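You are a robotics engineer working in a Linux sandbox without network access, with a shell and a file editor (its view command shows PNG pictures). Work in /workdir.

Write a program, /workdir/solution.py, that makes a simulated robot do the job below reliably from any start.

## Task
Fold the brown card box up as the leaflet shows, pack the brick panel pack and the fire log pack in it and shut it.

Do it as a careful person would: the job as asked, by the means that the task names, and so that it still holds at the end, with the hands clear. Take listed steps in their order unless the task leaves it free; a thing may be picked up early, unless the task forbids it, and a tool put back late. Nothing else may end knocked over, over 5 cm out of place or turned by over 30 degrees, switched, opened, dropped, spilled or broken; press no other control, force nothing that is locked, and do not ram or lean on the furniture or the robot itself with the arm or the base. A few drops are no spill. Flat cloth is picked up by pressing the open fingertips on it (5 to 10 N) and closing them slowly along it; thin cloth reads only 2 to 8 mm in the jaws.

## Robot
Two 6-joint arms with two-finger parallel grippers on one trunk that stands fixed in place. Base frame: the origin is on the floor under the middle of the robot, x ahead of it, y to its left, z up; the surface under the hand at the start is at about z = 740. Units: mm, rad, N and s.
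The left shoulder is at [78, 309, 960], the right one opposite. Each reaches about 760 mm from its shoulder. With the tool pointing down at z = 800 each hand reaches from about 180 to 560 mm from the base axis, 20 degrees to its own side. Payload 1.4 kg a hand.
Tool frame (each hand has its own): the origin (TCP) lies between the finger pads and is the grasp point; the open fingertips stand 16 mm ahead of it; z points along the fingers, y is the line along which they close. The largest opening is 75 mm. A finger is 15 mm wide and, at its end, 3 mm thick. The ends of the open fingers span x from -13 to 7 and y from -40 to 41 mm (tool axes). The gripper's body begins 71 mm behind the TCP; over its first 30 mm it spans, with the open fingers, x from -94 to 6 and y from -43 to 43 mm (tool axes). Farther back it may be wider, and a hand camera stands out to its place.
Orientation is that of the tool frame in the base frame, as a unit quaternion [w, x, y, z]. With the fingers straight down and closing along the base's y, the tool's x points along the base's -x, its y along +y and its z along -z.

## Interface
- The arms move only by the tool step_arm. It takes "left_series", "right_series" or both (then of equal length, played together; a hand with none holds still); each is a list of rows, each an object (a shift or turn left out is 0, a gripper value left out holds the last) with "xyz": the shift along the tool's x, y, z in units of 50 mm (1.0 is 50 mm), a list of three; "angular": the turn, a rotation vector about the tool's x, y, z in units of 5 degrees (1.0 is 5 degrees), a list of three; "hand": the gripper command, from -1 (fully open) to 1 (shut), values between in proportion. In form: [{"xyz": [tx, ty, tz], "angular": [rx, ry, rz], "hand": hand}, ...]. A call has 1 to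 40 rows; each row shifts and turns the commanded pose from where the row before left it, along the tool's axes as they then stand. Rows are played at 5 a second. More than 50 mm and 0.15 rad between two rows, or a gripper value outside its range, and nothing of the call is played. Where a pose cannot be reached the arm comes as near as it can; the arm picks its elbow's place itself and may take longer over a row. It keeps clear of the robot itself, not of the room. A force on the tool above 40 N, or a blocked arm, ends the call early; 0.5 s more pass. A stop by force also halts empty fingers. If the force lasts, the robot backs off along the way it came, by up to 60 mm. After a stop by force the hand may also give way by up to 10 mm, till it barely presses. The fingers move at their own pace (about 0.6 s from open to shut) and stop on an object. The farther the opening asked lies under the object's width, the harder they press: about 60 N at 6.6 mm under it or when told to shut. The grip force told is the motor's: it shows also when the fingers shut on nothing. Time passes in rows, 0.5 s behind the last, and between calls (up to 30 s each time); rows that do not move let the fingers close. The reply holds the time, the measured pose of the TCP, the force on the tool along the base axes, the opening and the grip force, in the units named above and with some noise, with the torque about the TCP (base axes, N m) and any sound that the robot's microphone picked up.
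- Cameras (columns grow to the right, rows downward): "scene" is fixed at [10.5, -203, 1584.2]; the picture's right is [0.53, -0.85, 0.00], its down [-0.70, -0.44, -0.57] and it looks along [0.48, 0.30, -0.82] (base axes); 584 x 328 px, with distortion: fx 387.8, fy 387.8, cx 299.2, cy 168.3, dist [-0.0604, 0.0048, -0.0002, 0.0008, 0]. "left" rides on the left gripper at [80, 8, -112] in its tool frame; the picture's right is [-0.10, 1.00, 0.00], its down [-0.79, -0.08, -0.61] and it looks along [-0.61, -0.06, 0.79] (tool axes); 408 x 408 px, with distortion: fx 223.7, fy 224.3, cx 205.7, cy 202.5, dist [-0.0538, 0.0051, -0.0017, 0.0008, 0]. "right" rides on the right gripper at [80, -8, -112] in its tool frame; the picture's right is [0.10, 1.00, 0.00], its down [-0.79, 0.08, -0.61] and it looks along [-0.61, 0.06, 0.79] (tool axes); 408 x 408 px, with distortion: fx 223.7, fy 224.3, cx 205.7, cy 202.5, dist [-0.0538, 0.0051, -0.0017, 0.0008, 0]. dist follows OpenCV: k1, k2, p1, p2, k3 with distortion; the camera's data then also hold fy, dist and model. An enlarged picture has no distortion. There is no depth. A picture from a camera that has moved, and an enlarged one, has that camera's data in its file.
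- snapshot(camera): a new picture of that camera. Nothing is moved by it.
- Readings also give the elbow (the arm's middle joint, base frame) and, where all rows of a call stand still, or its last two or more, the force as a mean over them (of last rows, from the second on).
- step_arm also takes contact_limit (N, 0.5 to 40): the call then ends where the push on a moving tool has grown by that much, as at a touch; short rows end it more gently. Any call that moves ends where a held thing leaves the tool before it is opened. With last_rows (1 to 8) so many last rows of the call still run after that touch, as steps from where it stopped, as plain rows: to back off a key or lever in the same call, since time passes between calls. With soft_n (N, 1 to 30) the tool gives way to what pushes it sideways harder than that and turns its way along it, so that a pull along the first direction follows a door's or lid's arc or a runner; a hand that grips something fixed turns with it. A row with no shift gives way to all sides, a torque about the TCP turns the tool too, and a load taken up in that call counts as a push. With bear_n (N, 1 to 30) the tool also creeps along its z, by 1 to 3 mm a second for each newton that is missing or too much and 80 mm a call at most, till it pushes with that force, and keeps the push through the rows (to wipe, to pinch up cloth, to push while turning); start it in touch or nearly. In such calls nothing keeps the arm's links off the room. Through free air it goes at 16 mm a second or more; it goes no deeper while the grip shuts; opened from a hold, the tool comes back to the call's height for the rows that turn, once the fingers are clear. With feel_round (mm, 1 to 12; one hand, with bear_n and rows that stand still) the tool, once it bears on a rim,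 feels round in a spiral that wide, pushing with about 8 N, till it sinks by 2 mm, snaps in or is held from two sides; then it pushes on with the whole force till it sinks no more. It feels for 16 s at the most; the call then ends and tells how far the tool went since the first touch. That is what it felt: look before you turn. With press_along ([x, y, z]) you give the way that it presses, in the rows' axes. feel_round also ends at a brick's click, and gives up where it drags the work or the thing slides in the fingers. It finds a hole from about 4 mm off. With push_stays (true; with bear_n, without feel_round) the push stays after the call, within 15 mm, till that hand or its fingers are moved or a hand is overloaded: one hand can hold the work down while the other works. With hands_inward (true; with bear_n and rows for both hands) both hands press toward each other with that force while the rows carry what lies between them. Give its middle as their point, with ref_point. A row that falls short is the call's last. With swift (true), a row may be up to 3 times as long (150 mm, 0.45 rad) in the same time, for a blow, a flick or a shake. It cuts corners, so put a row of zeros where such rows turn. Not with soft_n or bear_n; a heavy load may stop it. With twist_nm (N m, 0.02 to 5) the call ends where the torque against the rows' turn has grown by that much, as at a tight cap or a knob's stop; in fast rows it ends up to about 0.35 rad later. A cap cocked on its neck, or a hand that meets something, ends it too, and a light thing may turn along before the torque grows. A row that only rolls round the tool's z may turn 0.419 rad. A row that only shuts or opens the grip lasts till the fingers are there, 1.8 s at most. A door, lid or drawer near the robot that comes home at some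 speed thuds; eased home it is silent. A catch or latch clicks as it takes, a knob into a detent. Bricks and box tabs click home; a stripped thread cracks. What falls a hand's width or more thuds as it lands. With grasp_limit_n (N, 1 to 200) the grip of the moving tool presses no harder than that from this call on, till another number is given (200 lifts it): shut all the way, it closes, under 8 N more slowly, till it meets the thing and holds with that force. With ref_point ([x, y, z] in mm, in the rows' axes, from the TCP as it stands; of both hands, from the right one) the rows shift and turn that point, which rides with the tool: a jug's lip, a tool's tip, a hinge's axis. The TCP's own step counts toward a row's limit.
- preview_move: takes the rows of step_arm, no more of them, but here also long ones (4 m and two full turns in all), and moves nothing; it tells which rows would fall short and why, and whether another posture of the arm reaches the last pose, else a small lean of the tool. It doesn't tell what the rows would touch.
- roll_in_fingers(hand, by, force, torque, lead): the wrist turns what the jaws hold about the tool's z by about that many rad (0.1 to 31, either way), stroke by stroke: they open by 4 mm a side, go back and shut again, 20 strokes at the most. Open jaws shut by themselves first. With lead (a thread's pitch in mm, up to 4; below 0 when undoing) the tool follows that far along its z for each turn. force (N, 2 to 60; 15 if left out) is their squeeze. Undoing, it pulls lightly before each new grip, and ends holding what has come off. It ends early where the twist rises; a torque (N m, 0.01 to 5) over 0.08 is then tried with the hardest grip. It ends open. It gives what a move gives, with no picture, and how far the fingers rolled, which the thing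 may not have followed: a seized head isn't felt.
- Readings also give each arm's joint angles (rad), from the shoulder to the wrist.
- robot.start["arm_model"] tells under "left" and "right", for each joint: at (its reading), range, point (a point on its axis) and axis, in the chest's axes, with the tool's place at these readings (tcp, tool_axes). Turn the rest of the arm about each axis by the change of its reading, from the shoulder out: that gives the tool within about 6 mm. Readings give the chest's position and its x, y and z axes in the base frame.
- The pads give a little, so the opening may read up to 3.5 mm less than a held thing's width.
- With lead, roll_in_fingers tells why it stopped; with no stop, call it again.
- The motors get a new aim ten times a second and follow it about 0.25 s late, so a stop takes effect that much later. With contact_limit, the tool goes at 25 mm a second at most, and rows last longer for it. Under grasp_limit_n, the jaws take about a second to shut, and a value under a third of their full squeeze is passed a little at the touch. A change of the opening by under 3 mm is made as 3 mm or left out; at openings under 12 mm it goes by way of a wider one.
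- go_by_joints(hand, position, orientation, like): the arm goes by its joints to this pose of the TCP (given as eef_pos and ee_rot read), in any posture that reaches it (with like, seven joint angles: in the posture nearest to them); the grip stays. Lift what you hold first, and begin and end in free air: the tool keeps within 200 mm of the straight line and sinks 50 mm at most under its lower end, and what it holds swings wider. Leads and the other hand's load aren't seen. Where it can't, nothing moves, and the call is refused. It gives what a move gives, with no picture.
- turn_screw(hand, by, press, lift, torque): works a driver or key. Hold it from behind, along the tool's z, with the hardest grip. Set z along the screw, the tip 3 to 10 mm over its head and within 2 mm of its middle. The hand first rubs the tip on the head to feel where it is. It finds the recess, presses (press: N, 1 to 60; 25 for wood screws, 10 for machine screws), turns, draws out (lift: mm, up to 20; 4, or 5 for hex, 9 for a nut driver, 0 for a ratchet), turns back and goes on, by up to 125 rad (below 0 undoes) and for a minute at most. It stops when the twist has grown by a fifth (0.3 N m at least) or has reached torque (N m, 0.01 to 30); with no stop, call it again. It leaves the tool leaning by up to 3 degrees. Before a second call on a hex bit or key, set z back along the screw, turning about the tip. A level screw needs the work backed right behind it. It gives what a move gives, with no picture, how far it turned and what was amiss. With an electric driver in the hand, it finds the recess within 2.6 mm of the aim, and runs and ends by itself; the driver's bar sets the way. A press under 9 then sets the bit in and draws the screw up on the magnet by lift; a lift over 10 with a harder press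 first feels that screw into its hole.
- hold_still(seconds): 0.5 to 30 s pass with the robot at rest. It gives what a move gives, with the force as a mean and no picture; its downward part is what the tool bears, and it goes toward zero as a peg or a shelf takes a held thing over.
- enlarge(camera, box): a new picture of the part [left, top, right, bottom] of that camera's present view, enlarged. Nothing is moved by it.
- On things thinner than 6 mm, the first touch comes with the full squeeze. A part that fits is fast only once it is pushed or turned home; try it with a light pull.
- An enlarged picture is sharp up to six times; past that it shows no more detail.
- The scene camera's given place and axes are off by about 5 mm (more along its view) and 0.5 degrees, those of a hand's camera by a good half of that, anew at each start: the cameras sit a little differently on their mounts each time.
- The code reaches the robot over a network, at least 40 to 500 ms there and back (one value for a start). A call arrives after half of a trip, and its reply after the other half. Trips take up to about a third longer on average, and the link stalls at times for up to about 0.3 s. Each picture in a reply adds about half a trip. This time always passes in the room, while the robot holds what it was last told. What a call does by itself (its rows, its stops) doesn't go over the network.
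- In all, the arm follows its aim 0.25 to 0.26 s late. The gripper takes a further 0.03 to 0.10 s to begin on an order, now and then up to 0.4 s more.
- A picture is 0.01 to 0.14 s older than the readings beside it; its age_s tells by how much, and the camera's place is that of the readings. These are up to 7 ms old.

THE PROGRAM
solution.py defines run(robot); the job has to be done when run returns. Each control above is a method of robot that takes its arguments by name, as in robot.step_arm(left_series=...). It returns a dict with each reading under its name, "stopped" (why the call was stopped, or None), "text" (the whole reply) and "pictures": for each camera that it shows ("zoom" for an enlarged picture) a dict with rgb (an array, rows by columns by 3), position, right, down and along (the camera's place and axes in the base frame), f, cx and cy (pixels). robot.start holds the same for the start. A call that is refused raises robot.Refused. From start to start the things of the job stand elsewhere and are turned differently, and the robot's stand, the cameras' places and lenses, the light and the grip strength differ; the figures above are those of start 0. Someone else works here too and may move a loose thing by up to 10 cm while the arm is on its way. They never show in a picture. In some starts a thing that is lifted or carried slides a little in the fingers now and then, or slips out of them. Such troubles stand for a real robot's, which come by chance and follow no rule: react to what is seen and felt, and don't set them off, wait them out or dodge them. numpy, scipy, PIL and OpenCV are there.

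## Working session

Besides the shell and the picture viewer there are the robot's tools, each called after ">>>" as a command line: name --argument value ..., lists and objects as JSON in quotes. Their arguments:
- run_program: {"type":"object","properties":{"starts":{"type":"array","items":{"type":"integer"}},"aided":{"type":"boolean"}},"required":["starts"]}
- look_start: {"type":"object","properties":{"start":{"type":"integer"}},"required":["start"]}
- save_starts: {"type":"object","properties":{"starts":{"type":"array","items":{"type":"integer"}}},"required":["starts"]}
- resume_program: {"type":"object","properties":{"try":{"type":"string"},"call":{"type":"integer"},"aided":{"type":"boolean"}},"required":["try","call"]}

Start 0 reads:
time: 0.0
left_eef_pos: [352.7, 481.7, 950.3]
left_ee_rot: [0.003, -0.004, 1.0, 0.009]
left_force: [0.4, 1.0, -0.5]
left_wrist_torque: [0.02, -0.02, 0.02]
left_gripper_width: 74.9
left_grip_force: 0.0
left_joint angles: [-0.49, 0.419, 0.0, 1.431, 1.276, 1.583, -0.482]
left_elbow: [172.7, 360.2, 1201.1]
right_eef_pos: [378.8, -275.3, 951.0]
right_ee_rot: [0.003, -0.002, 1.0, 0.005]
right_force: [-0.3, -1.0, 0.1]
right_wrist_torque: [0.01, -0.04, 0.03]
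right_gripper_width: 74.9
right_grip_force: 0.2
right_joint angles: [0.065, 0.349, 0.0, 1.527, 1.258, 1.56, 0.059]
right_elbow: [169.9, -293.2, 1208.0]
chest position: [-0.1, 0.1, 959.9]
chest axes: [[1.0, 0.0, 0.0], [0.0, 1.0, 0.0], [0.0, 0.0, 1.0]]
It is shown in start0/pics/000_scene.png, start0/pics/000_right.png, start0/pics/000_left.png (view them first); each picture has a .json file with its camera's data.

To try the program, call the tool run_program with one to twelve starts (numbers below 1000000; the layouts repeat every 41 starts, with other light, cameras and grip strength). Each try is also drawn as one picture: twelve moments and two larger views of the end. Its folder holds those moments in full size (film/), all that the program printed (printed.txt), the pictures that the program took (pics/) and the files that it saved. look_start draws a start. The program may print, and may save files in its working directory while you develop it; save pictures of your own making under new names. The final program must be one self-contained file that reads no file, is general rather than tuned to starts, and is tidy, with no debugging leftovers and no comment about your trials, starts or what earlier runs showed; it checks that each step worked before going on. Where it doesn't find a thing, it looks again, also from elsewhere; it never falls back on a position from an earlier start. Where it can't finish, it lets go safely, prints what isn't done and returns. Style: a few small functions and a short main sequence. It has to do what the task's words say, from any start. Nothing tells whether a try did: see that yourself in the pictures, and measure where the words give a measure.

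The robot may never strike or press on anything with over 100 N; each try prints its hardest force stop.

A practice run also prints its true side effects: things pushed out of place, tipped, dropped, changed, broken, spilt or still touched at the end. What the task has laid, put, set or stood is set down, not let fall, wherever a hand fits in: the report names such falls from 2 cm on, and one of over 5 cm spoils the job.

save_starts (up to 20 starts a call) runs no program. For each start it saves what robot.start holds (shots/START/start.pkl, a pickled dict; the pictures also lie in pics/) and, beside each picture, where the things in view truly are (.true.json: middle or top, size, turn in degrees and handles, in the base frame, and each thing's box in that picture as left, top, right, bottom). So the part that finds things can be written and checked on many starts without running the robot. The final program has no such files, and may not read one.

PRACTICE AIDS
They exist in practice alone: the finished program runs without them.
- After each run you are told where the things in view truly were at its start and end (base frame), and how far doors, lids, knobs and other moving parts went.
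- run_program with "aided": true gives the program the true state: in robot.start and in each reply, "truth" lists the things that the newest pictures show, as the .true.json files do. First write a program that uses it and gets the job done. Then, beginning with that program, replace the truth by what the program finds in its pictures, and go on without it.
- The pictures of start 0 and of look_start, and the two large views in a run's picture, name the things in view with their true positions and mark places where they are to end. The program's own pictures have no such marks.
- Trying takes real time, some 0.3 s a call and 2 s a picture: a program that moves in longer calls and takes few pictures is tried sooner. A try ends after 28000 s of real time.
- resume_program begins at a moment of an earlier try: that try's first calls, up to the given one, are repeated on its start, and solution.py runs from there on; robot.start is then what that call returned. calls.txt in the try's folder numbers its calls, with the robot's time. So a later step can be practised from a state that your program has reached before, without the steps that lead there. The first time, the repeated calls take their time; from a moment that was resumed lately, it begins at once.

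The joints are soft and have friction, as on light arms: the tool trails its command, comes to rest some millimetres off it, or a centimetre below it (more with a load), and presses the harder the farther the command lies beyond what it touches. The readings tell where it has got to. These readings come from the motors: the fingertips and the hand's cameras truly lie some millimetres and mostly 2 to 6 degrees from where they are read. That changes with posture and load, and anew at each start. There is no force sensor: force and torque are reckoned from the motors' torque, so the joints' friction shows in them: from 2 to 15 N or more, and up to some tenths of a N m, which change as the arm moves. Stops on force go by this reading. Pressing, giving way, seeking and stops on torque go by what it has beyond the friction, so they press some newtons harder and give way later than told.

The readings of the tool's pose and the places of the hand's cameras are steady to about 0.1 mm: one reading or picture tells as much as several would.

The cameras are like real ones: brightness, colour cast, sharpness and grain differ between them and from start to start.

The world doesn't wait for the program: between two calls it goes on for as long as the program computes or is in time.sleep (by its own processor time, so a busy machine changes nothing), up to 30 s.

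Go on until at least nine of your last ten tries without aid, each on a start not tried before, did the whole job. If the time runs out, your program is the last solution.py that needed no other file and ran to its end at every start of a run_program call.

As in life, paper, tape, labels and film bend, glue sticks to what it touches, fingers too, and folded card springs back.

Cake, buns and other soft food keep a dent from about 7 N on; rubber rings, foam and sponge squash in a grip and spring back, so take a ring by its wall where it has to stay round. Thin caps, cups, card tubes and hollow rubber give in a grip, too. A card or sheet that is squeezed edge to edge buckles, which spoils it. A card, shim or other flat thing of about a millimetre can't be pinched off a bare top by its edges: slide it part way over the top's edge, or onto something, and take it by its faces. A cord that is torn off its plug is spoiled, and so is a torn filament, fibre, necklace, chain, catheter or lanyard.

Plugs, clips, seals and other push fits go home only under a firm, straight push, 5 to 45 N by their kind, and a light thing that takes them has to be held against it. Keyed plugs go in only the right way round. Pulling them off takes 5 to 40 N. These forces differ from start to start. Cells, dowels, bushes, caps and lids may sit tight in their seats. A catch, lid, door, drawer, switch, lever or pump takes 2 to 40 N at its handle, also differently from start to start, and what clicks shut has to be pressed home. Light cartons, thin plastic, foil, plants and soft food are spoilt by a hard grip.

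```bash
cd /workdir; ls -laR . | head -50; cat start0/pics/*.json; nproc; free -g; python3 -c "import numpy, scipy, cv2, PIL; print(numpy.__version__, scipy.__version__, cv2.__version__, PIL.__version__)"; python3 --version; pip list 2>/dev/null
```

```text
.:
total 16
drwxr-xr-x  4 agent agent 4096 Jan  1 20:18 .
drwxr-xr-x 22 root  root  4096 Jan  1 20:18 ..
drwxr-xr-x  2 agent agent 4096 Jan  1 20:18 pics
drwxr-xr-x  3 agent agent 4096 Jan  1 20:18 start0

./pics:
total 8
drwxr-xr-x 2 agent agent 4096 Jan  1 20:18 .
drwxr-xr-x 4 agent agent 4096 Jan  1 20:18 ..

./start0:
total 12
drwxr-xr-x 3 agent agent 4096 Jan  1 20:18 .
drwxr-xr-x 4 agent agent 4096 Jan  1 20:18 ..
drwxr-xr-x 2 agent agent 4096 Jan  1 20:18 pics

./start0/pics:
total 764
drwxr-xr-x 2 agent agent   4096 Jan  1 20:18 .
drwxr-xr-x 3 agent agent   4096 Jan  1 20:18 ..
-rw-r--r-- 1 agent agent    275 Jan  1  1970 000_left.json
-rw-r--r-- 1 agent agent 229151 Jan  1  1970 000_left.png
-rw-r--r-- 1 agent agent    275 Jan  1  1970 000_right.json
-rw-r--r-- 1 agent agent 240563 Jan  1  1970 000_right.png
-rw-r--r-- 1 agent agent    274 Jan  1  1970 000_scene.json
-rw-r--r-- 1 agent agent 288239 Jan  1  1970 000_scene.png
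{"position": [271.6, 486.6, 1060.7], "right": [0.0896, 0.9959, 0.0163], "down": [0.7831, -0.0805, 0.6167], "along": [0.6154, -0.0425, -0.787], "f": 223.7, "cx": 205.7, "cy": 202.5, "fy": 224.3, "dist": [-0.0538, 0.0051, -0.0017, 0.0008, 0], "model": "radial", "age_s": 0.027}{"position": [298.0, -284.2, 1062.3], "right": [-0.101, 0.9949, 0.0092], "down": [0.7828, 0.0737, 0.6179], "along": [0.6141, 0.0696, -0.7863], "f": 223.7, "cx": 205.7, "cy": 202.5, "fy": 224.3, "dist": [-0.0538, 0.0051, -0.0017, 0.0008, 0], "model": "radial", "age_s": 0.042}{"position": [10.5, -203.0, 1584.2], "right": [0.5294, -0.8484, 0.0], "down": [-0.6987, -0.436, -0.5672], "along": [0.4812, 0.3003, -0.8235], "f": 387.8, "cx": 299.2, "cy": 168.3, "fy": 387.8, "dist": [-0.0604, 0.0048, -0.0002, 0.0008, 0], "model": "radial", "age_s": 0.108}2
               total        used        free      shared  buff/cache   available
Mem:               3           0           3           0           0           3
Swap:              0           0           0
2.3.5 1.16.1 4.12.0 12.3.0
Python 3.13.15
```

View /workdir/start0/pics/000_scene.png

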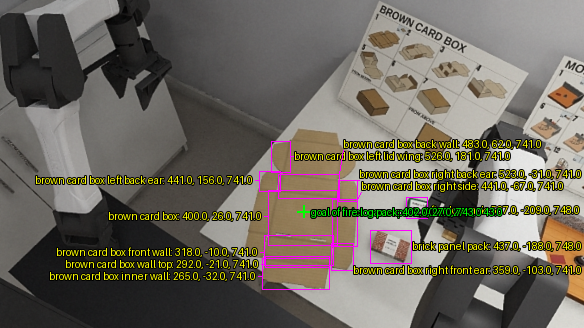

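View /workdir/start0/pics/000_right.png

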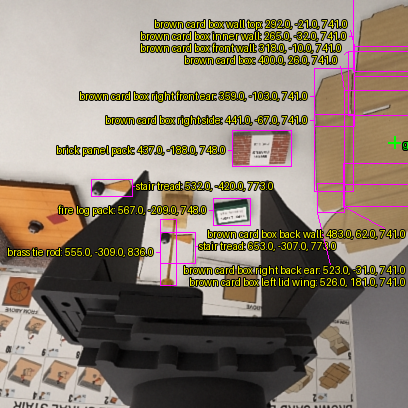

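View /workdir/start0/pics/000_left.png

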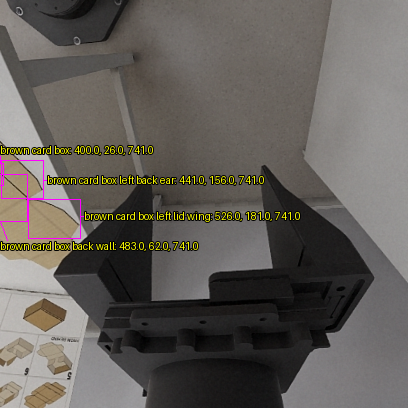

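>>> save_starts --starts '[0,1,2,3,4,5,6,7,8,9,10,11,12,13,14,15,16,17,18,19]'

```text
shots/0: start.pkl, pics/000_scene.true.json, pics/000_right.true.json, pics/000_left.true.json
shots/1: start.pkl, pics/000_scene.true.json, pics/000_right.true.json, pics/000_left.true.json
shots/2: start.pkl, pics/000_scene.true.json, pics/000_right.true.json, pics/000_left.true.json
shots/3: start.pkl, pics/000_scene.true.json, pics/000_right.true.json, pics/000_left.true.json
shots/4: start.pkl, pics/000_scene.true.json, pics/000_right.true.json, pics/000_left.true.json
shots/5: start.pkl, pics/000_scene.true.json, pics/000_right.true.json, pics/000_left.true.json
shots/6: start.pkl, pics/000_scene.true.json, pics/000_right.true.json, pics/000_left.true.json
shots/7: start.pkl, pics/000_scene.true.json, pics/000_right.true.json, pics/000_left.true.json
shots/8: start.pkl, pics/000_scene.true.json, pics/000_right.true.json, pics/000_left.true.json
shots/9: start.pkl, pics/000_scene.true.json, pics/000_right.true.json, pics/000_left.true.json
shots/10: start.pkl, pics/000_scene.true.json, pics/000_right.true.json, pics/000_left.true.json
shots/11: start.pkl, pics/000_scene.true.json, pics/000_right.true.json, pics/000_left.true.json
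shots/12: start.pkl, pics/000_scene.true.json, pics/000_right.true.json, pics/000_left.true.json
shots/13: start.pkl, pics/000_scene.true.json, pics/000_right.true.json, pics/000_left.true.json
shots/14: start.pkl, pics/000_scene.true.json, pics/000_right.true.json, pics/000_left.true.json
shots/15: start.pkl, pics/000_scene.true.json, pics/000_right.true.json, pics/000_left.true.json
shots/16: start.pkl, pics/000_scene.true.json, pics/000_right.true.json, pics/000_left.true.json
shots/17: start.pkl, pics/000_scene.true.json, pics/000_right.true.json, pics/000_left.true.json
shots/18: start.pkl, pics/000_scene.true.json, pics/000_right.true.json, pics/000_left.true.json
shots/19: start.pkl, pics/000_scene.true.json, pics/000_right.true.json, pics/000_left.true.json
```

```bash
cd /workdir; cat > solution.py <<'EOF'
import numpy as np, cv2, pickle
def run(robot):
    s = robot.start
    print({k:(v if k not in('pictures',) else list(v)) for k,v in s.items()})
    for i,box in enumerate([[335,0,535,150],[355,10,450,70],[430,30,525,110],[345,50,440,125],[400,80,500,150],[240,115,380,300],[350,180,450,280]]):
        r = robot.enlarge(camera='scene', box=box)
        p = r['pictures']
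        print(list(p), {k:v for k,v in p['zoom'].items() if k!='rgb'}, p['zoom']['rgb'].shape, r.get('text'))
        cv2.imwrite(f'z{i}.png', p['zoom']['rgb'][:,:,::-1])
EOF
```

```text
(no output)
```

>>> run_program --starts '[0]' --aided true

```text
start 0: the program ran to its end; ended at 2 s after 7 calls; force stops 0; side effects: none; picture: runs/002_start0/film.png
truly, at the start (base frame, mm): brown card box middle [400.0, 26.0, 741.0], turned -66.0 degrees; brick panel pack middle [437.0, -188.0, 748.0], turned -82.0 degrees; brown card box inside top [402.0, 27.0, 743.0], turned -66.0 degrees; fire log pack middle [567.0, -209.0, 748.0], turned -74.0 degrees; brass tie rod middle [555.0, -309.0, 836.0], turned 90.0 degrees; brown card box right front ear middle [359.0, -103.0, 741.0], turned to -0.0 degrees (shut 90.0, open 0.0); brown card box right side middle [441.0, -67.0, 741.0], turned to -0.0 degrees (shut 90.0, open 0.0); stair tread middle [532.0, -420.0, 773.0], turned 96.0 degrees; brown card box inner wall middle [265.0, -32.0, 741.0], turned to -0.0 degrees (shut 90.0, open 0.0); brown card box wall top middle [292.0, -21.0, 741.0], turned to -0.0 degrees (shut 90.0, open 0.0); stair tread middle [653.0, -307.0, 773.0], turned 84.0 degrees; brown card box front wall middle [318.0, -10.0, 741.0], turned to -0.0 degrees (shut 90.0, open 0.0); brown card box right back ear middle [523.0, -31.0, 741.0], turned to 0.0 degrees (shut 90.0, open 0.0); brown card box left back ear middle [441.0, 156.0, 741.0], turned to 0.0 degrees (shut 90.0, open 0.0); brown card box left lid wing middle [526.0, 181.0, 741.0], turned to 0.0 degrees (shut 90.0, open 0.0); brown card box back wall middle [483.0, 62.0, 741.0], turned to -0.0 degrees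 (shut 90.0, open 0.0)
truly, at the end (base frame, mm): brown card box middle [400.0, 26.0, 741.0], turned -66.0 degrees; brick panel pack middle [437.0, -188.0, 748.0], turned -82.0 degrees; brown card box inside top [402.0, 27.0, 743.0], turned -66.0 degrees; fire log pack middle [567.0, -209.0, 748.0], turned -74.0 degrees; brass tie rod middle [555.0, -309.0, 836.0], turned 90.0 degrees; brown card box right front ear middle [359.0, -103.0, 741.0], turned to -0.0 degrees (shut 90.0, open 0.0); brown card box right side middle [441.0, -67.0, 741.0], turned to -0.0 degrees (shut 90.0, open 0.0); stair tread middle [532.0, -420.0, 773.0], turned 96.0 degrees; brown card box inner wall middle [265.0, -32.0, 741.0], turned to -0.0 degrees (shut 90.0, open 0.0); brown card box wall top middle [292.0, -21.0, 741.0], turned to -0.0 degrees (shut 90.0, open 0.0); stair tread middle [653.0, -307.0, 773.0], turned 84.0 degrees; brown card box front wall middle [318.0, -10.0, 741.0], turned to -0.0 degrees (shut 90.0, open 0.0); brown card box right back ear middle [523.0, -31.0, 741.0], turned to 0.0 degrees (shut 90.0, open 0.0); brown card box left back ear middle [441.0, 156.0, 741.0], turned to 0.0 degrees (shut 90.0, open 0.0); brown card box left lid wing middle [526.0, 181.0, 741.0], turned to 0.0 degrees (shut 90.0, open 0.0); brown card box back wall middle [483.0, 62.0, 741.0], turned to -0.0 degrees (shut 90.0, open 0.0)
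truly, parts that move: brown card box right front ear turns from 90 (shut) to 0 (open) degrees: -0 at the start, -0 to -0 on the way, -0 at the end; brown card box right side turns from 90 (shut) to 0 (open) degrees: -0 at the start, -0 to -0 on the way, -0 at the end; brown card box inner wall turns from 90 (shut) to 0 (open) degrees: -0 at the start, -0 to -0 on the way, -0 at the end; brown card box wall top turns from 90 (shut) to 0 (open) degrees: -0 at the start, -0 to -0 on the way, -0 at the end; brown card box front wall turns from 90 (shut) to 0 (open) degrees: -0 at the start, -0 to -0 on the way, -0 at the end; brown card box right back ear turns from 90 (shut) to 0 (open) degrees: 0 at the start, 0 to 0 on the way, 0 at the end; brown card box left back ear turns from 90 (shut) to 0 (open) degrees: 0 at the start, 0 to 0 on the way, 0 at the end; brown card box left lid wing turns from 90 (shut) to 0 (open) degrees: 0 at the start, 0 to 0 on the way, 0 at the end
-276.4, 122.3]], 'axis': [[0.0, 0.0, 1.0], [-0.0641, 0.9979, 0.0], [0.0, 0.0, 0.0], [-0.0641, 0.9979, 0.0], [-0.0641, 0.9979, 0.0], [-0.9979, -0.0641, -0.0066], [0.0059, 0.011, -0.9999]], 'slides': [False, False, False, False, False, False, False], 'tcp': [378.8, -275.1, -9.0], 'tool_axes': [[-1.0, -0.004, -0.0059], [-0.004, 0.9999, 0.011], [0.0059, 0.011, -0.9999]]}}}
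['zoom'] {'position': array([  10.5, -203. , 1584.2]), 'right': array([ 0.5294, -0.8484,  0.    ]), 'down': array([-0.6987, -0.436 , -0.5672]), 'along': array([ 0.4812,  0.3003, -0.8235]), 'f': 814.9, 'cx': -1.9, 'cy': 365.6, 'age_s': 0.055} (327, 584, 3) 2.10 times; it has an f, cx and cy of its own
['zoom'] {'position': array([  10.5, -203. , 1584.2]), 'right': array([ 0.5294, -0.8484,  0.    ]), 'down': array([-0.6987, -0.436 , -0.5672]), 'along': array([ 0.4812,  0.3003, -0.8235]), 'f': 2028.8, 'cx': -256.4, 'cy': 843.9, 'age_s': 0.065} (327, 584, 3) 5.23 times; it has an f, cx and cy of its own
['zoom'] {'position': array([  10.5, -203. , 1584.2]), 'right': array([ 0.5294, -0.8484,  0.    ]), 'down': array([-0.6987, -0.436 , -0.5672]), 'along': array([ 0.4812,  0.3003, -0.8235]), 'f': 1521.0, 'cx': -421.6, 'cy': 557.6, 'age_s': 0.075} (327, 584, 3) 3.92 times; it has an f, cx and cy of its own
['zoom'] {'position': array([  10.5, -203. , 1584.2]), 'right': array([ 0.5294, -0.8484,  0.    ]), 'down': array([-0.6987, -0.436 , -0.5672]), 'along': array([ 0.4812,  0.3003, -0.8235]), 'f': 1659.5, 'cx': -111.4, 'cy': 512.7, 'age_s': 0.095} (327, 584, 3) 4.28 times; it has an f, cx and cy of its own
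['zoom'] {'position': array([  10.5, -203. , 1584.2]), 'right': array([ 0.5294, -0.8484,  0.    ]), 'down': array([-0.6987, -0.436 , -0.5672]), 'along': array([ 0.4812,  0.3003, -0.8235]), 'f': 1772.4, 'cx': -406.7, 'cy': 411.1, 'age_s': 0.105} (327, 584, 3) 4.57 times; it has an f, cx and cy of its own
['zoom'] {'position': array([  10.5, -203. , 1584.2]), 'right': array([ 0.5294, -0.8484,  0.    ]), 'down': array([-0.6987, -0.436 , -0.5672]), 'along': array([ 0.4812,  0.3003, -0.8235]), 'f': 680.7, 'cx': 272.8, 'cy': 93.8, 'age_s': 0.059} (327, 584, 3) 1.76 times; it has an f, cx and cy of its own
['zoom'] {'position': array([  10.5, -203. , 1584.2]), 'right': array([ 0.5294, -0.8484,  0.    ]), 'down': array([-0.6987, -0.436 , -0.5672]), 'along': array([ 0.4812,  0.3003, -0.8235]), 'f': 1249.9, 'cx': -36.2, 'cy': -38.0, 'age_s': 0.089} (327, 584, 3) 3.22 times; it has an f, cx and cy of its own
```

```bash
cd /workdir; ls -R runs | head -60; cat runs/002_start0/printed.txt | head -c 9000; echo; cat shots/0/pics/000_scene.true.json
```

```text
runs:
002_start0

runs/002_start0:
calls.txt
film
film.png
pics
printed.txt
solution.py
z0.png
z1.png
z2.png
z3.png
z4.png
z5.png
z6.png

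runs/002_start0/film:
00_0s.png
01_0s.png
02_0s.png
03_0s.png
04_0s.png
05_0s.png
06_2s.png
07_2s.png
08_2s.png
09_2s.png
10_2s.png
11_2s.png

runs/002_start0/pics:
000_left.json
000_left.png
000_right.json
000_right.png
000_scene.json
000_scene.png
001_zoom.json
001_zoom.png
002_zoom.json
002_zoom.png
003_zoom.json
003_zoom.png
004_zoom.json
004_zoom.png
005_zoom.json
005_zoom.png
006_zoom.json
006_zoom.png
007_zoom.json
007_zoom.png
{'stopped': None, 'text': 'time: 0.0\nleft_eef_pos: [352.7, 481.7, 950.3]\nleft_ee_rot: [0.003, -0.004, 1.0, 0.009]\nleft_force: [0.4, 1.0, -0.5]\nleft_wrist_torque: [0.02, -0.02, 0.02]\nleft_gripper_width: 74.9\nleft_grip_force: 0.0\nleft_joint angles: [-0.49, 0.419, 0.0, 1.431, 1.276, 1.583, -0.482]\nleft_elbow: [172.7, 360.2, 1201.1]\nright_eef_pos: [378.8, -275.3, 951.0]\nright_ee_rot: [0.003, -0.002, 1.0, 0.005]\nright_force: [-0.3, -1.0, 0.1]\nright_wrist_torque: [0.01, -0.04, 0.03]\nright_gripper_width: 74.9\nright_grip_force: 0.2\nright_joint angles: [0.065, 0.349, 0.0, 1.527, 1.258, 1.56, 0.059]\nright_elbow: [169.9, -293.2, 1208.0]\nchest position: [-0.1, 0.1, 959.9]\nchest axes: [[1.0, 0.0, 0.0], [0.0, 1.0, 0.0], [0.0, 0.0, 1.0]]', 'time': 0.0, 'left_eef_pos': [352.7, 481.7, 950.3], 'left_ee_rot': [0.003, -0.004, 1.0, 0.009], 'left_force': [0.4, 1.0, -0.5], 'left_wrist_torque': [0.02, -0.02, 0.02], 'left_gripper_width': 74.9, 'left_grip_force': 0.0, 'left_joint angles': [-0.49, 0.419, 0.0, 1.431, 1.276, 1.583, -0.482], 'left_elbow': [172.7, 360.2, 1201.1], 'right_eef_pos': [378.8, -275.3, 951.0], 'right_ee_rot': [0.003, -0.002, 1.0, 0.005], 'right_force': [-0.3, -1.0, 0.1], 'right_wrist_torque': [0.01, -0.04, 0.03], 'right_gripper_width': 74.9, 'right_grip_force': 0.2, 'right_joint angles': [0.065, 0.349, 0.0, 1.527, 1.258, 1.56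, 0.059], 'right_elbow': [169.9, -293.2, 1208.0], 'chest position': [-0.1, 0.1, 959.9], 'chest axes': [[1.0, 0.0, 0.0], [0.0, 1.0, 0.0], [0.0, 0.0, 1.0]], 'truth': [{'name': 'brown card box', 'centre': [400.0, 26.0, 741.0], 'size': [153.0, 128.0, 3.0], 'yaw': -66.0, 'tilt': 0, 'foot_top_z': [740.0, 743.0]}, {'name': 'brick panel pack', 'centre': [437.0, -188.0, 748.0], 'size': [81.0, 48.0, 16.0], 'yaw': -82.0, 'tilt': 0, 'foot_top_z': [740.0, 756.0]}, {'name': 'brown card box inside', 'top': [402.0, 27.0, 743.0], 'size': [126.0, 91.0], 'yaw': -66.0}, {'name': 'fire log pack', 'centre': [567.0, -209.0, 748.0], 'size': [62.0, 42.0, 17.0], 'yaw': -74.0, 'tilt': 0, 'foot_top_z': [740.0, 757.0]}, {'name': 'brass tie rod', 'centre': [555.0, -309.0, 836.0], 'size': [16.0, 16.0, 180.0], 'yaw': 90.0, 'tilt': 1, 'foot_top_z': [746.0, 926.0]}, {'name': 'brown card box right front ear', 'centre': [359.0, -103.0, 741.0], 'handles': [[336.0, -108.0, 741.0]], 'moves': 'turns', 'axis': [-0.4, 0.92, 0.0], 'pivot': [386.0, -92.0, 741.0], 'now': -0.0, 'shut_open': [90.0, 0.0]}, {'name': 'brown card box right side', 'centre': [441.0, -67.0, 741.0], 'moves': 'turns', 'axis': [-0.92, -0.4, 0.0], 'pivot': [431.0, -44.0, 741.0], 'now': -0.0, 'shut_open': [90.0, 0.0]}, {'name': 'stair tread', 'centre': [532.0, -420.0, 773.0], 'size': [72.0, 32.0, 67.0], 'yaw': 96.0, 'tilt': 0, 'foot_top_z': [740.0, 807.0]}, {'name': 'brown card box inner wall', 'centre': [265.0, -32.0, 741.0], 'handles': [[250.0, -39.0, 741.0]], 'moves': 'turns', 'axis': [-0.4, 0.92, 0.0], 'pivot': [289.0, -22.0, 741.0], 'now': -0.0, 'shut_open': [90.0, 0.0]}, {'name': 'brown card box wall top', 'centre': [292.0, -21.0, 741.0], 'moves': 'turns', 'axis': [-0.4, 0.92, 0.0], 'pivot': [295.0, -20.0, 741.0], 'now': -0.0, 'shut_open':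 [90.0, 0.0]}, {'name': 'stair tread', 'centre': [653.0, -307.0, 773.0], 'size': [72.0, 32.0, 67.0], 'yaw': 84.0, 'tilt': 0, 'foot_top_z': [740.0, 807.0]}, {'name': 'brown card box front wall', 'centre': [318.0, -10.0, 741.0], 'moves': 'turns', 'axis': [-0.4, 0.92, 0.0], 'pivot': [342.0, 1.0, 741.0], 'now': -0.0, 'shut_open': [90.0, 0.0]}, {'name': 'brown card box right back ear', 'centre': [523.0, -31.0, 741.0], 'handles': [[541.0, -19.0, 741.0]], 'moves': 'turns', 'axis': [0.4, -0.92, 0.0], 'pivot': [497.0, -43.0, 741.0], 'now': 0.0, 'shut_open': [90.0, 0.0]}, {'name': 'brown card box left back ear', 'centre': [441.0, 156.0, 741.0], 'handles': [[465.0, 155.0, 741.0]], 'moves': 'turns', 'axis': [0.4, -0.92, 0.0], 'pivot': [415.0, 145.0, 741.0], 'now': 0.0, 'shut_open': [90.0, 0.0]}, {'name': 'brown card box left lid wing', 'centre': [526.0, 181.0, 741.0], 'handles': [[531.0, 200.0, 741.0]], 'moves': 'turns', 'axis': [0.92, 0.4, 0.0], 'pivot': [531.0, 162.0, 741.0], 'now': 0.0, 'shut_open': [90.0, 0.0]}, {'name': 'brown card box back wall', 'centre': [483.0, 62.0, 741.0], 'moves': 'turns', 'axis': [0.4, -0.92, 0.0], 'pivot': [459.0, 52.0, 741.0], 'now': -0.0, 'shut_open': [90.0, 0.0]}], 'pictures': ['scene', 'right', 'left'], 'arm_model': {'left': {'at': [-0.49026, 0.41958, 0.0, 1.43204, 1.27618, 1.58284, -0.48223], 'range': [[-2.58309, 3.01942], [-1.53589, 2.05949], [0.0, 0.0], [0.03491, 3.05433], [-1.53589, 1.53589], [0.03491, 3.10669], [-2.05949, 2.05949]], 'point': [[60.0, 300.0, -40.9], [77.7, 309.4, 0.0], [77.7, 309.4, 0.0], [172.5, 360.0, 241.1], [394.9, 478.7, 230.9], [430.6, 497.8, 157.4], [396.0, 479.8, 121.6]], 'axis': [[0.0, 0.0, -1.0], [-0.4709, 0.8822, 0.0], [0.0, 0.0, 0.0], [-0.4709, 0.8822, 0.0], [-0.4709, 0.8822, 0.0], [0.8821, 0.4709, 0.0138], [-0.0065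, -0.0171, 0.9998]], 'slides': [False, False, False, False, False, False, False], 'tcp': [352.8, 481.7, -9.7], 'tool_axes': [[-0.9999, -0.0081, -0.0066], [-0.0082, 0.9998, 0.017], [0.0065, 0.0171, -0.9998]]}, 'right': {'at': [0.06423, 0.34941, 0.0, 1.52699, 1.25873, 1.56015, 0.06021], 'range': [[-2.58309, 3.01942], [-1.53589, 2.05949], [0.0, 0.0], [0.03491, 3.05433], [-1.53589, 1.53589], [0.03491, 3.10669], [-2.05949, 2.05949]], 'point': [[60.0, -300.0, -40.9], [80.0, -298.7, 0.0], [80.0, -298.7, 0.0], [170.1, -292.9, 248.1], [421.3, -276.8, 231.6], [461.2, -274.2, 157.9], [422.0, -276.4, 122.3]], 'axis': [[0.0, 0.0, 1.0], [-0.0641, 0.9979, 0.0], [0.0, 0.0, 0.0], [-0.0641, 0.9979, 0.0], [-0.0641, 0.9979, 0.0], [-0.9979, -0.0641, -0.0066], [0.0059, 0.011, -0.9999]], 'slides': [False, False, False, False, False, False, False], 'tcp': [378.8, -275.1, -9.0], 'tool_axes': [[-1.0, -0.004, -0.0059], [-0.004, 0.9999, 0.011], [0.0059, 0.011, -0.9999]]}}}
['zoom'] {'position': array([  10.5, -203. , 1584.2]), 'right': array([ 0.5294, -0.8484,  0.    ]), 'down': array([-0.6987, -0.436 , -0.5672]), 'along': array([ 0.4812,  0.3003, -0.8235]), 'f': 814.9, 'cx': -1.9, 'cy': 365.6, 'age_s': 0.055} (327, 584, 3) 2.10 times; it has an f, cx and cy of its own
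['zoom'] {'position': array([  10.5, -203. , 1584.2]), 'right': array([ 0.5294, -0.8484,  0.    ]), 'down': array([-0.6987, -0.436 , -0.5672]), 'along': array([ 0.4812,  0.3003, -0.8235]), 'f': 2028.8, 'cx': -256.4, 'cy': 843.9, 'age_s': 0.065} (327, 584, 3) 5.23 times; it has an f, cx and cy of its own
['zoom'] {'position': array([  10.5, -203. , 1584.2]), 'right': array([ 0.5294, -0.8484,  0.    ]), 'down': array([-0.6987, -0.436 , -0.5672]), 'along': array([ 0.4812,  0.3003, -0.8235]), 'f': 1521.0, 'cx': -421.6, 'cy': 557.6, 'age_s': 0.075} (327, 584, 3) 3.92 times; it has an f, cx and cy of its own
['zoom'] {'position': array([  10.5, -203. , 1584.2]), 'right': array([ 0.5294, -0.8484,  0.    ]), 'down': array([-0.6987, -0.436 , -0.5672]), 'along': array([ 0.4812,  0.3003, -0.8235]), 'f': 1659.5, 'cx': -111.4, 'cy': 512.7, 'age_s': 0.095} (327, 584, 3) 4.28 times; it has an f, cx and cy of its own
['zoom'] {'position': array([  10.5, -203. , 1584.2]), 'right': array([ 0.5294, -0.8484,  0.    ]), 'down': array([-0.6987, -0.436 , -0.5672]), 'along': array([ 0.4812,  0.3003, -0.8235]), 'f': 1772.4, 'cx': -406.7, 'cy': 411.1, 'age_s': 0.105} (327, 584, 3) 4.57 times; it has an f, cx and cy of its own
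['zoom'] {'position': array([  10.5, -203. , 1584.2]), 'right': array([ 0.5294, -0.8484,  0.    ]), 'down': array([-0.6987, -0.436 , -0.5672]), 'along': array([ 0.4812,  0.3003, -0.8235]), 'f': 680.7, 'cx': 272.8, 'cy': 93.8, 'age_s': 0.059} (327, 584, 3) 1.76 times; it has an f, cx and cy of its own
['zoom'] {'position': array([  10.5, -203. , 1584.2]), 'right': array([ 0.5294, -0.8484,  0.    ]), 'down': array([-0.6987, -0.436 , -0.5672]), 'along': array([ 0.4812,  0.3003, -0.8235]), 'f': 1249.9, 'cx': -36.2, 'cy': -38.0, 'age_s': 0.089} (327, 584, 3) 3.22 times; it has an f, cx and cy of its own

{"time_s": 0.0, "things": [{"name": "brown card box", "centre": [400.0, 26.0, 741.0], "size": [153.0, 128.0, 3.0], "yaw": -66.0, "tilt": 0, "foot_top_z": [740.0, 743.0], "box": [268, 190, 337, 245]}, {"name": "brick panel pack", "centre": [437.0, -188.0, 748.0], "size": [81.0, 48.0, 16.0], "yaw": -82.0, "tilt": 0, "foot_top_z": [740.0, 756.0], "box": [370, 230, 411, 263]}, {"name": "brown card box inside", "top": [402.0, 27.0, 743.0], "size": [126.0, 91.0], "yaw": -66.0}, {"name": "fire log pack", "centre": [567.0, -209.0, 748.0], "size": [62.0, 42.0, 17.0], "yaw": -74.0, "tilt": 0, "foot_top_z": [740.0, 757.0], "box": [406, 197, 427, 218]}, {"name": "brass tie rod", "centre": [555.0, -309.0, 836.0], "size": [16.0, 16.0, 180.0], "yaw": 90.0, "tilt": 1, "foot_top_z": [746.0, 926.0]}, {"name": "brown card box right front ear", "centre": [359.0, -103.0, 741.0], "handles": [[336.0, -108.0, 741.0]], "moves": "turns", "axis": [-0.4, 0.92, 0.0], "pivot": [386.0, -92.0, 741.0], "now": -0.0, "shut_open": [90.0, 0.0], "box": [331, 243, 353, 270]}, {"name": "brown card box right side", "centre": [441.0, -67.0, 741.0], "moves": "turns", "axis": [-0.92, -0.4, 0.0], "pivot": [431.0, -44.0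, 741.0], "now": -0.0, "shut_open": [90.0, 0.0], "box": [332, 199, 357, 246]}, {"name": "stair tread", "centre": [532.0, -420.0, 773.0], "size": [72.0, 32.0, 67.0], "yaw": 96.0, "tilt": 0, "foot_top_z": [740.0, 807.0]}, {"name": "brown card box inner wall", "centre": [265.0, -32.0, 741.0], "handles": [[250.0, -39.0, 741.0]], "moves": "turns", "axis": [-0.4, 0.92, 0.0], "pivot": [289.0, -22.0, 741.0], "now": -0.0, "shut_open": [90.0, 0.0], "box": [262, 258, 329, 289]}, {"name": "brown card box wall top", "centre": [292.0, -21.0, 741.0], "moves": "turns", "axis": [-0.4, 0.92, 0.0], "pivot": [295.0, -20.0, 741.0], "now": -0.0, "shut_open": [90.0, 0.0], "box": [265, 256, 329, 267]}, {"name": "stair tread", "centre": [653.0, -307.0, 773.0], "size": [72.0, 32.0, 67.0], "yaw": 84.0, "tilt": 0, "foot_top_z": [740.0, 807.0]}, {"name": "brown card box front wall", "centre": [318.0, -10.0, 741.0], "moves": "turns", "axis": [-0.4, 0.92, 0.0], "pivot": [342.0, 1.0, 741.0], "now": -0.0, "shut_open": [90.0, 0.0], "box": [264, 235, 333, 265]}, {"name": "brown card box right back ear", "centre": [523.0, -31.0, 741.0], "handles": [[541.0, -19.0, 741.0]], "moves": "turns", "axis": [0.4, -0.92, 0.0], "pivot": [497.0, -43.0, 741.0], "now": 0.0, "shut_open": [90.0, 0.0], "box": [338, 180, 357, 201]}, {"name": "brown card box left back ear", "centre": [441.0, 156.0, 741.0], "handles": [[465.0, 155.0, 741.0]], "moves": "turns", "axis": [0.4, -0.92, 0.0], "pivot": [415.0, 145.0, 741.0], "now": 0.0, "shut_open": [90.0, 0.0], "box": [259, 171, 280, 191]}, {"name": "brown card box left lid wing", "centre": [526.0, 181.0, 741.0], "handles": [[531.0, 200.0, 741.0]], "moves": "turns", "axis": [0.92, 0.4, 0.0], "pivot": [531.0, 162.0, 741.0], "now": 0.0, "shut_open": [90.0, 0.0], "box": [271, 141, 290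, 172]}, {"name": "brown card box back wall", "centre": [483.0, 62.0, 741.0], "moves": "turns", "axis": [0.4, -0.92, 0.0], "pivot": [459.0, 52.0, 741.0], "now": -0.0, "shut_open": [90.0, 0.0], "box": [278, 174, 339, 198]}]}
```

```bash
cd /workdir/runs/002_start0; python3 -c "
import cv2, numpy as np
ims=[cv2.imread(f'z{i}.png') for i in range(7)]
big=[cv2.resize(i,None,fx=1.5,fy=1.5,interpolation=cv2.INTER_CUBIC) for i in ims]
cv2.imwrite('/workdir/pics/a.png',np.vstack([np.hstack(big[1:3]),np.hstack(big[3:5])]))
cv2.imwrite('/workdir/pics/b.png',np.vstack([np.hstack([big[0],big[5]]),np.hstack([big[6],big[6]])]))
"
```

```text
(no output)
```

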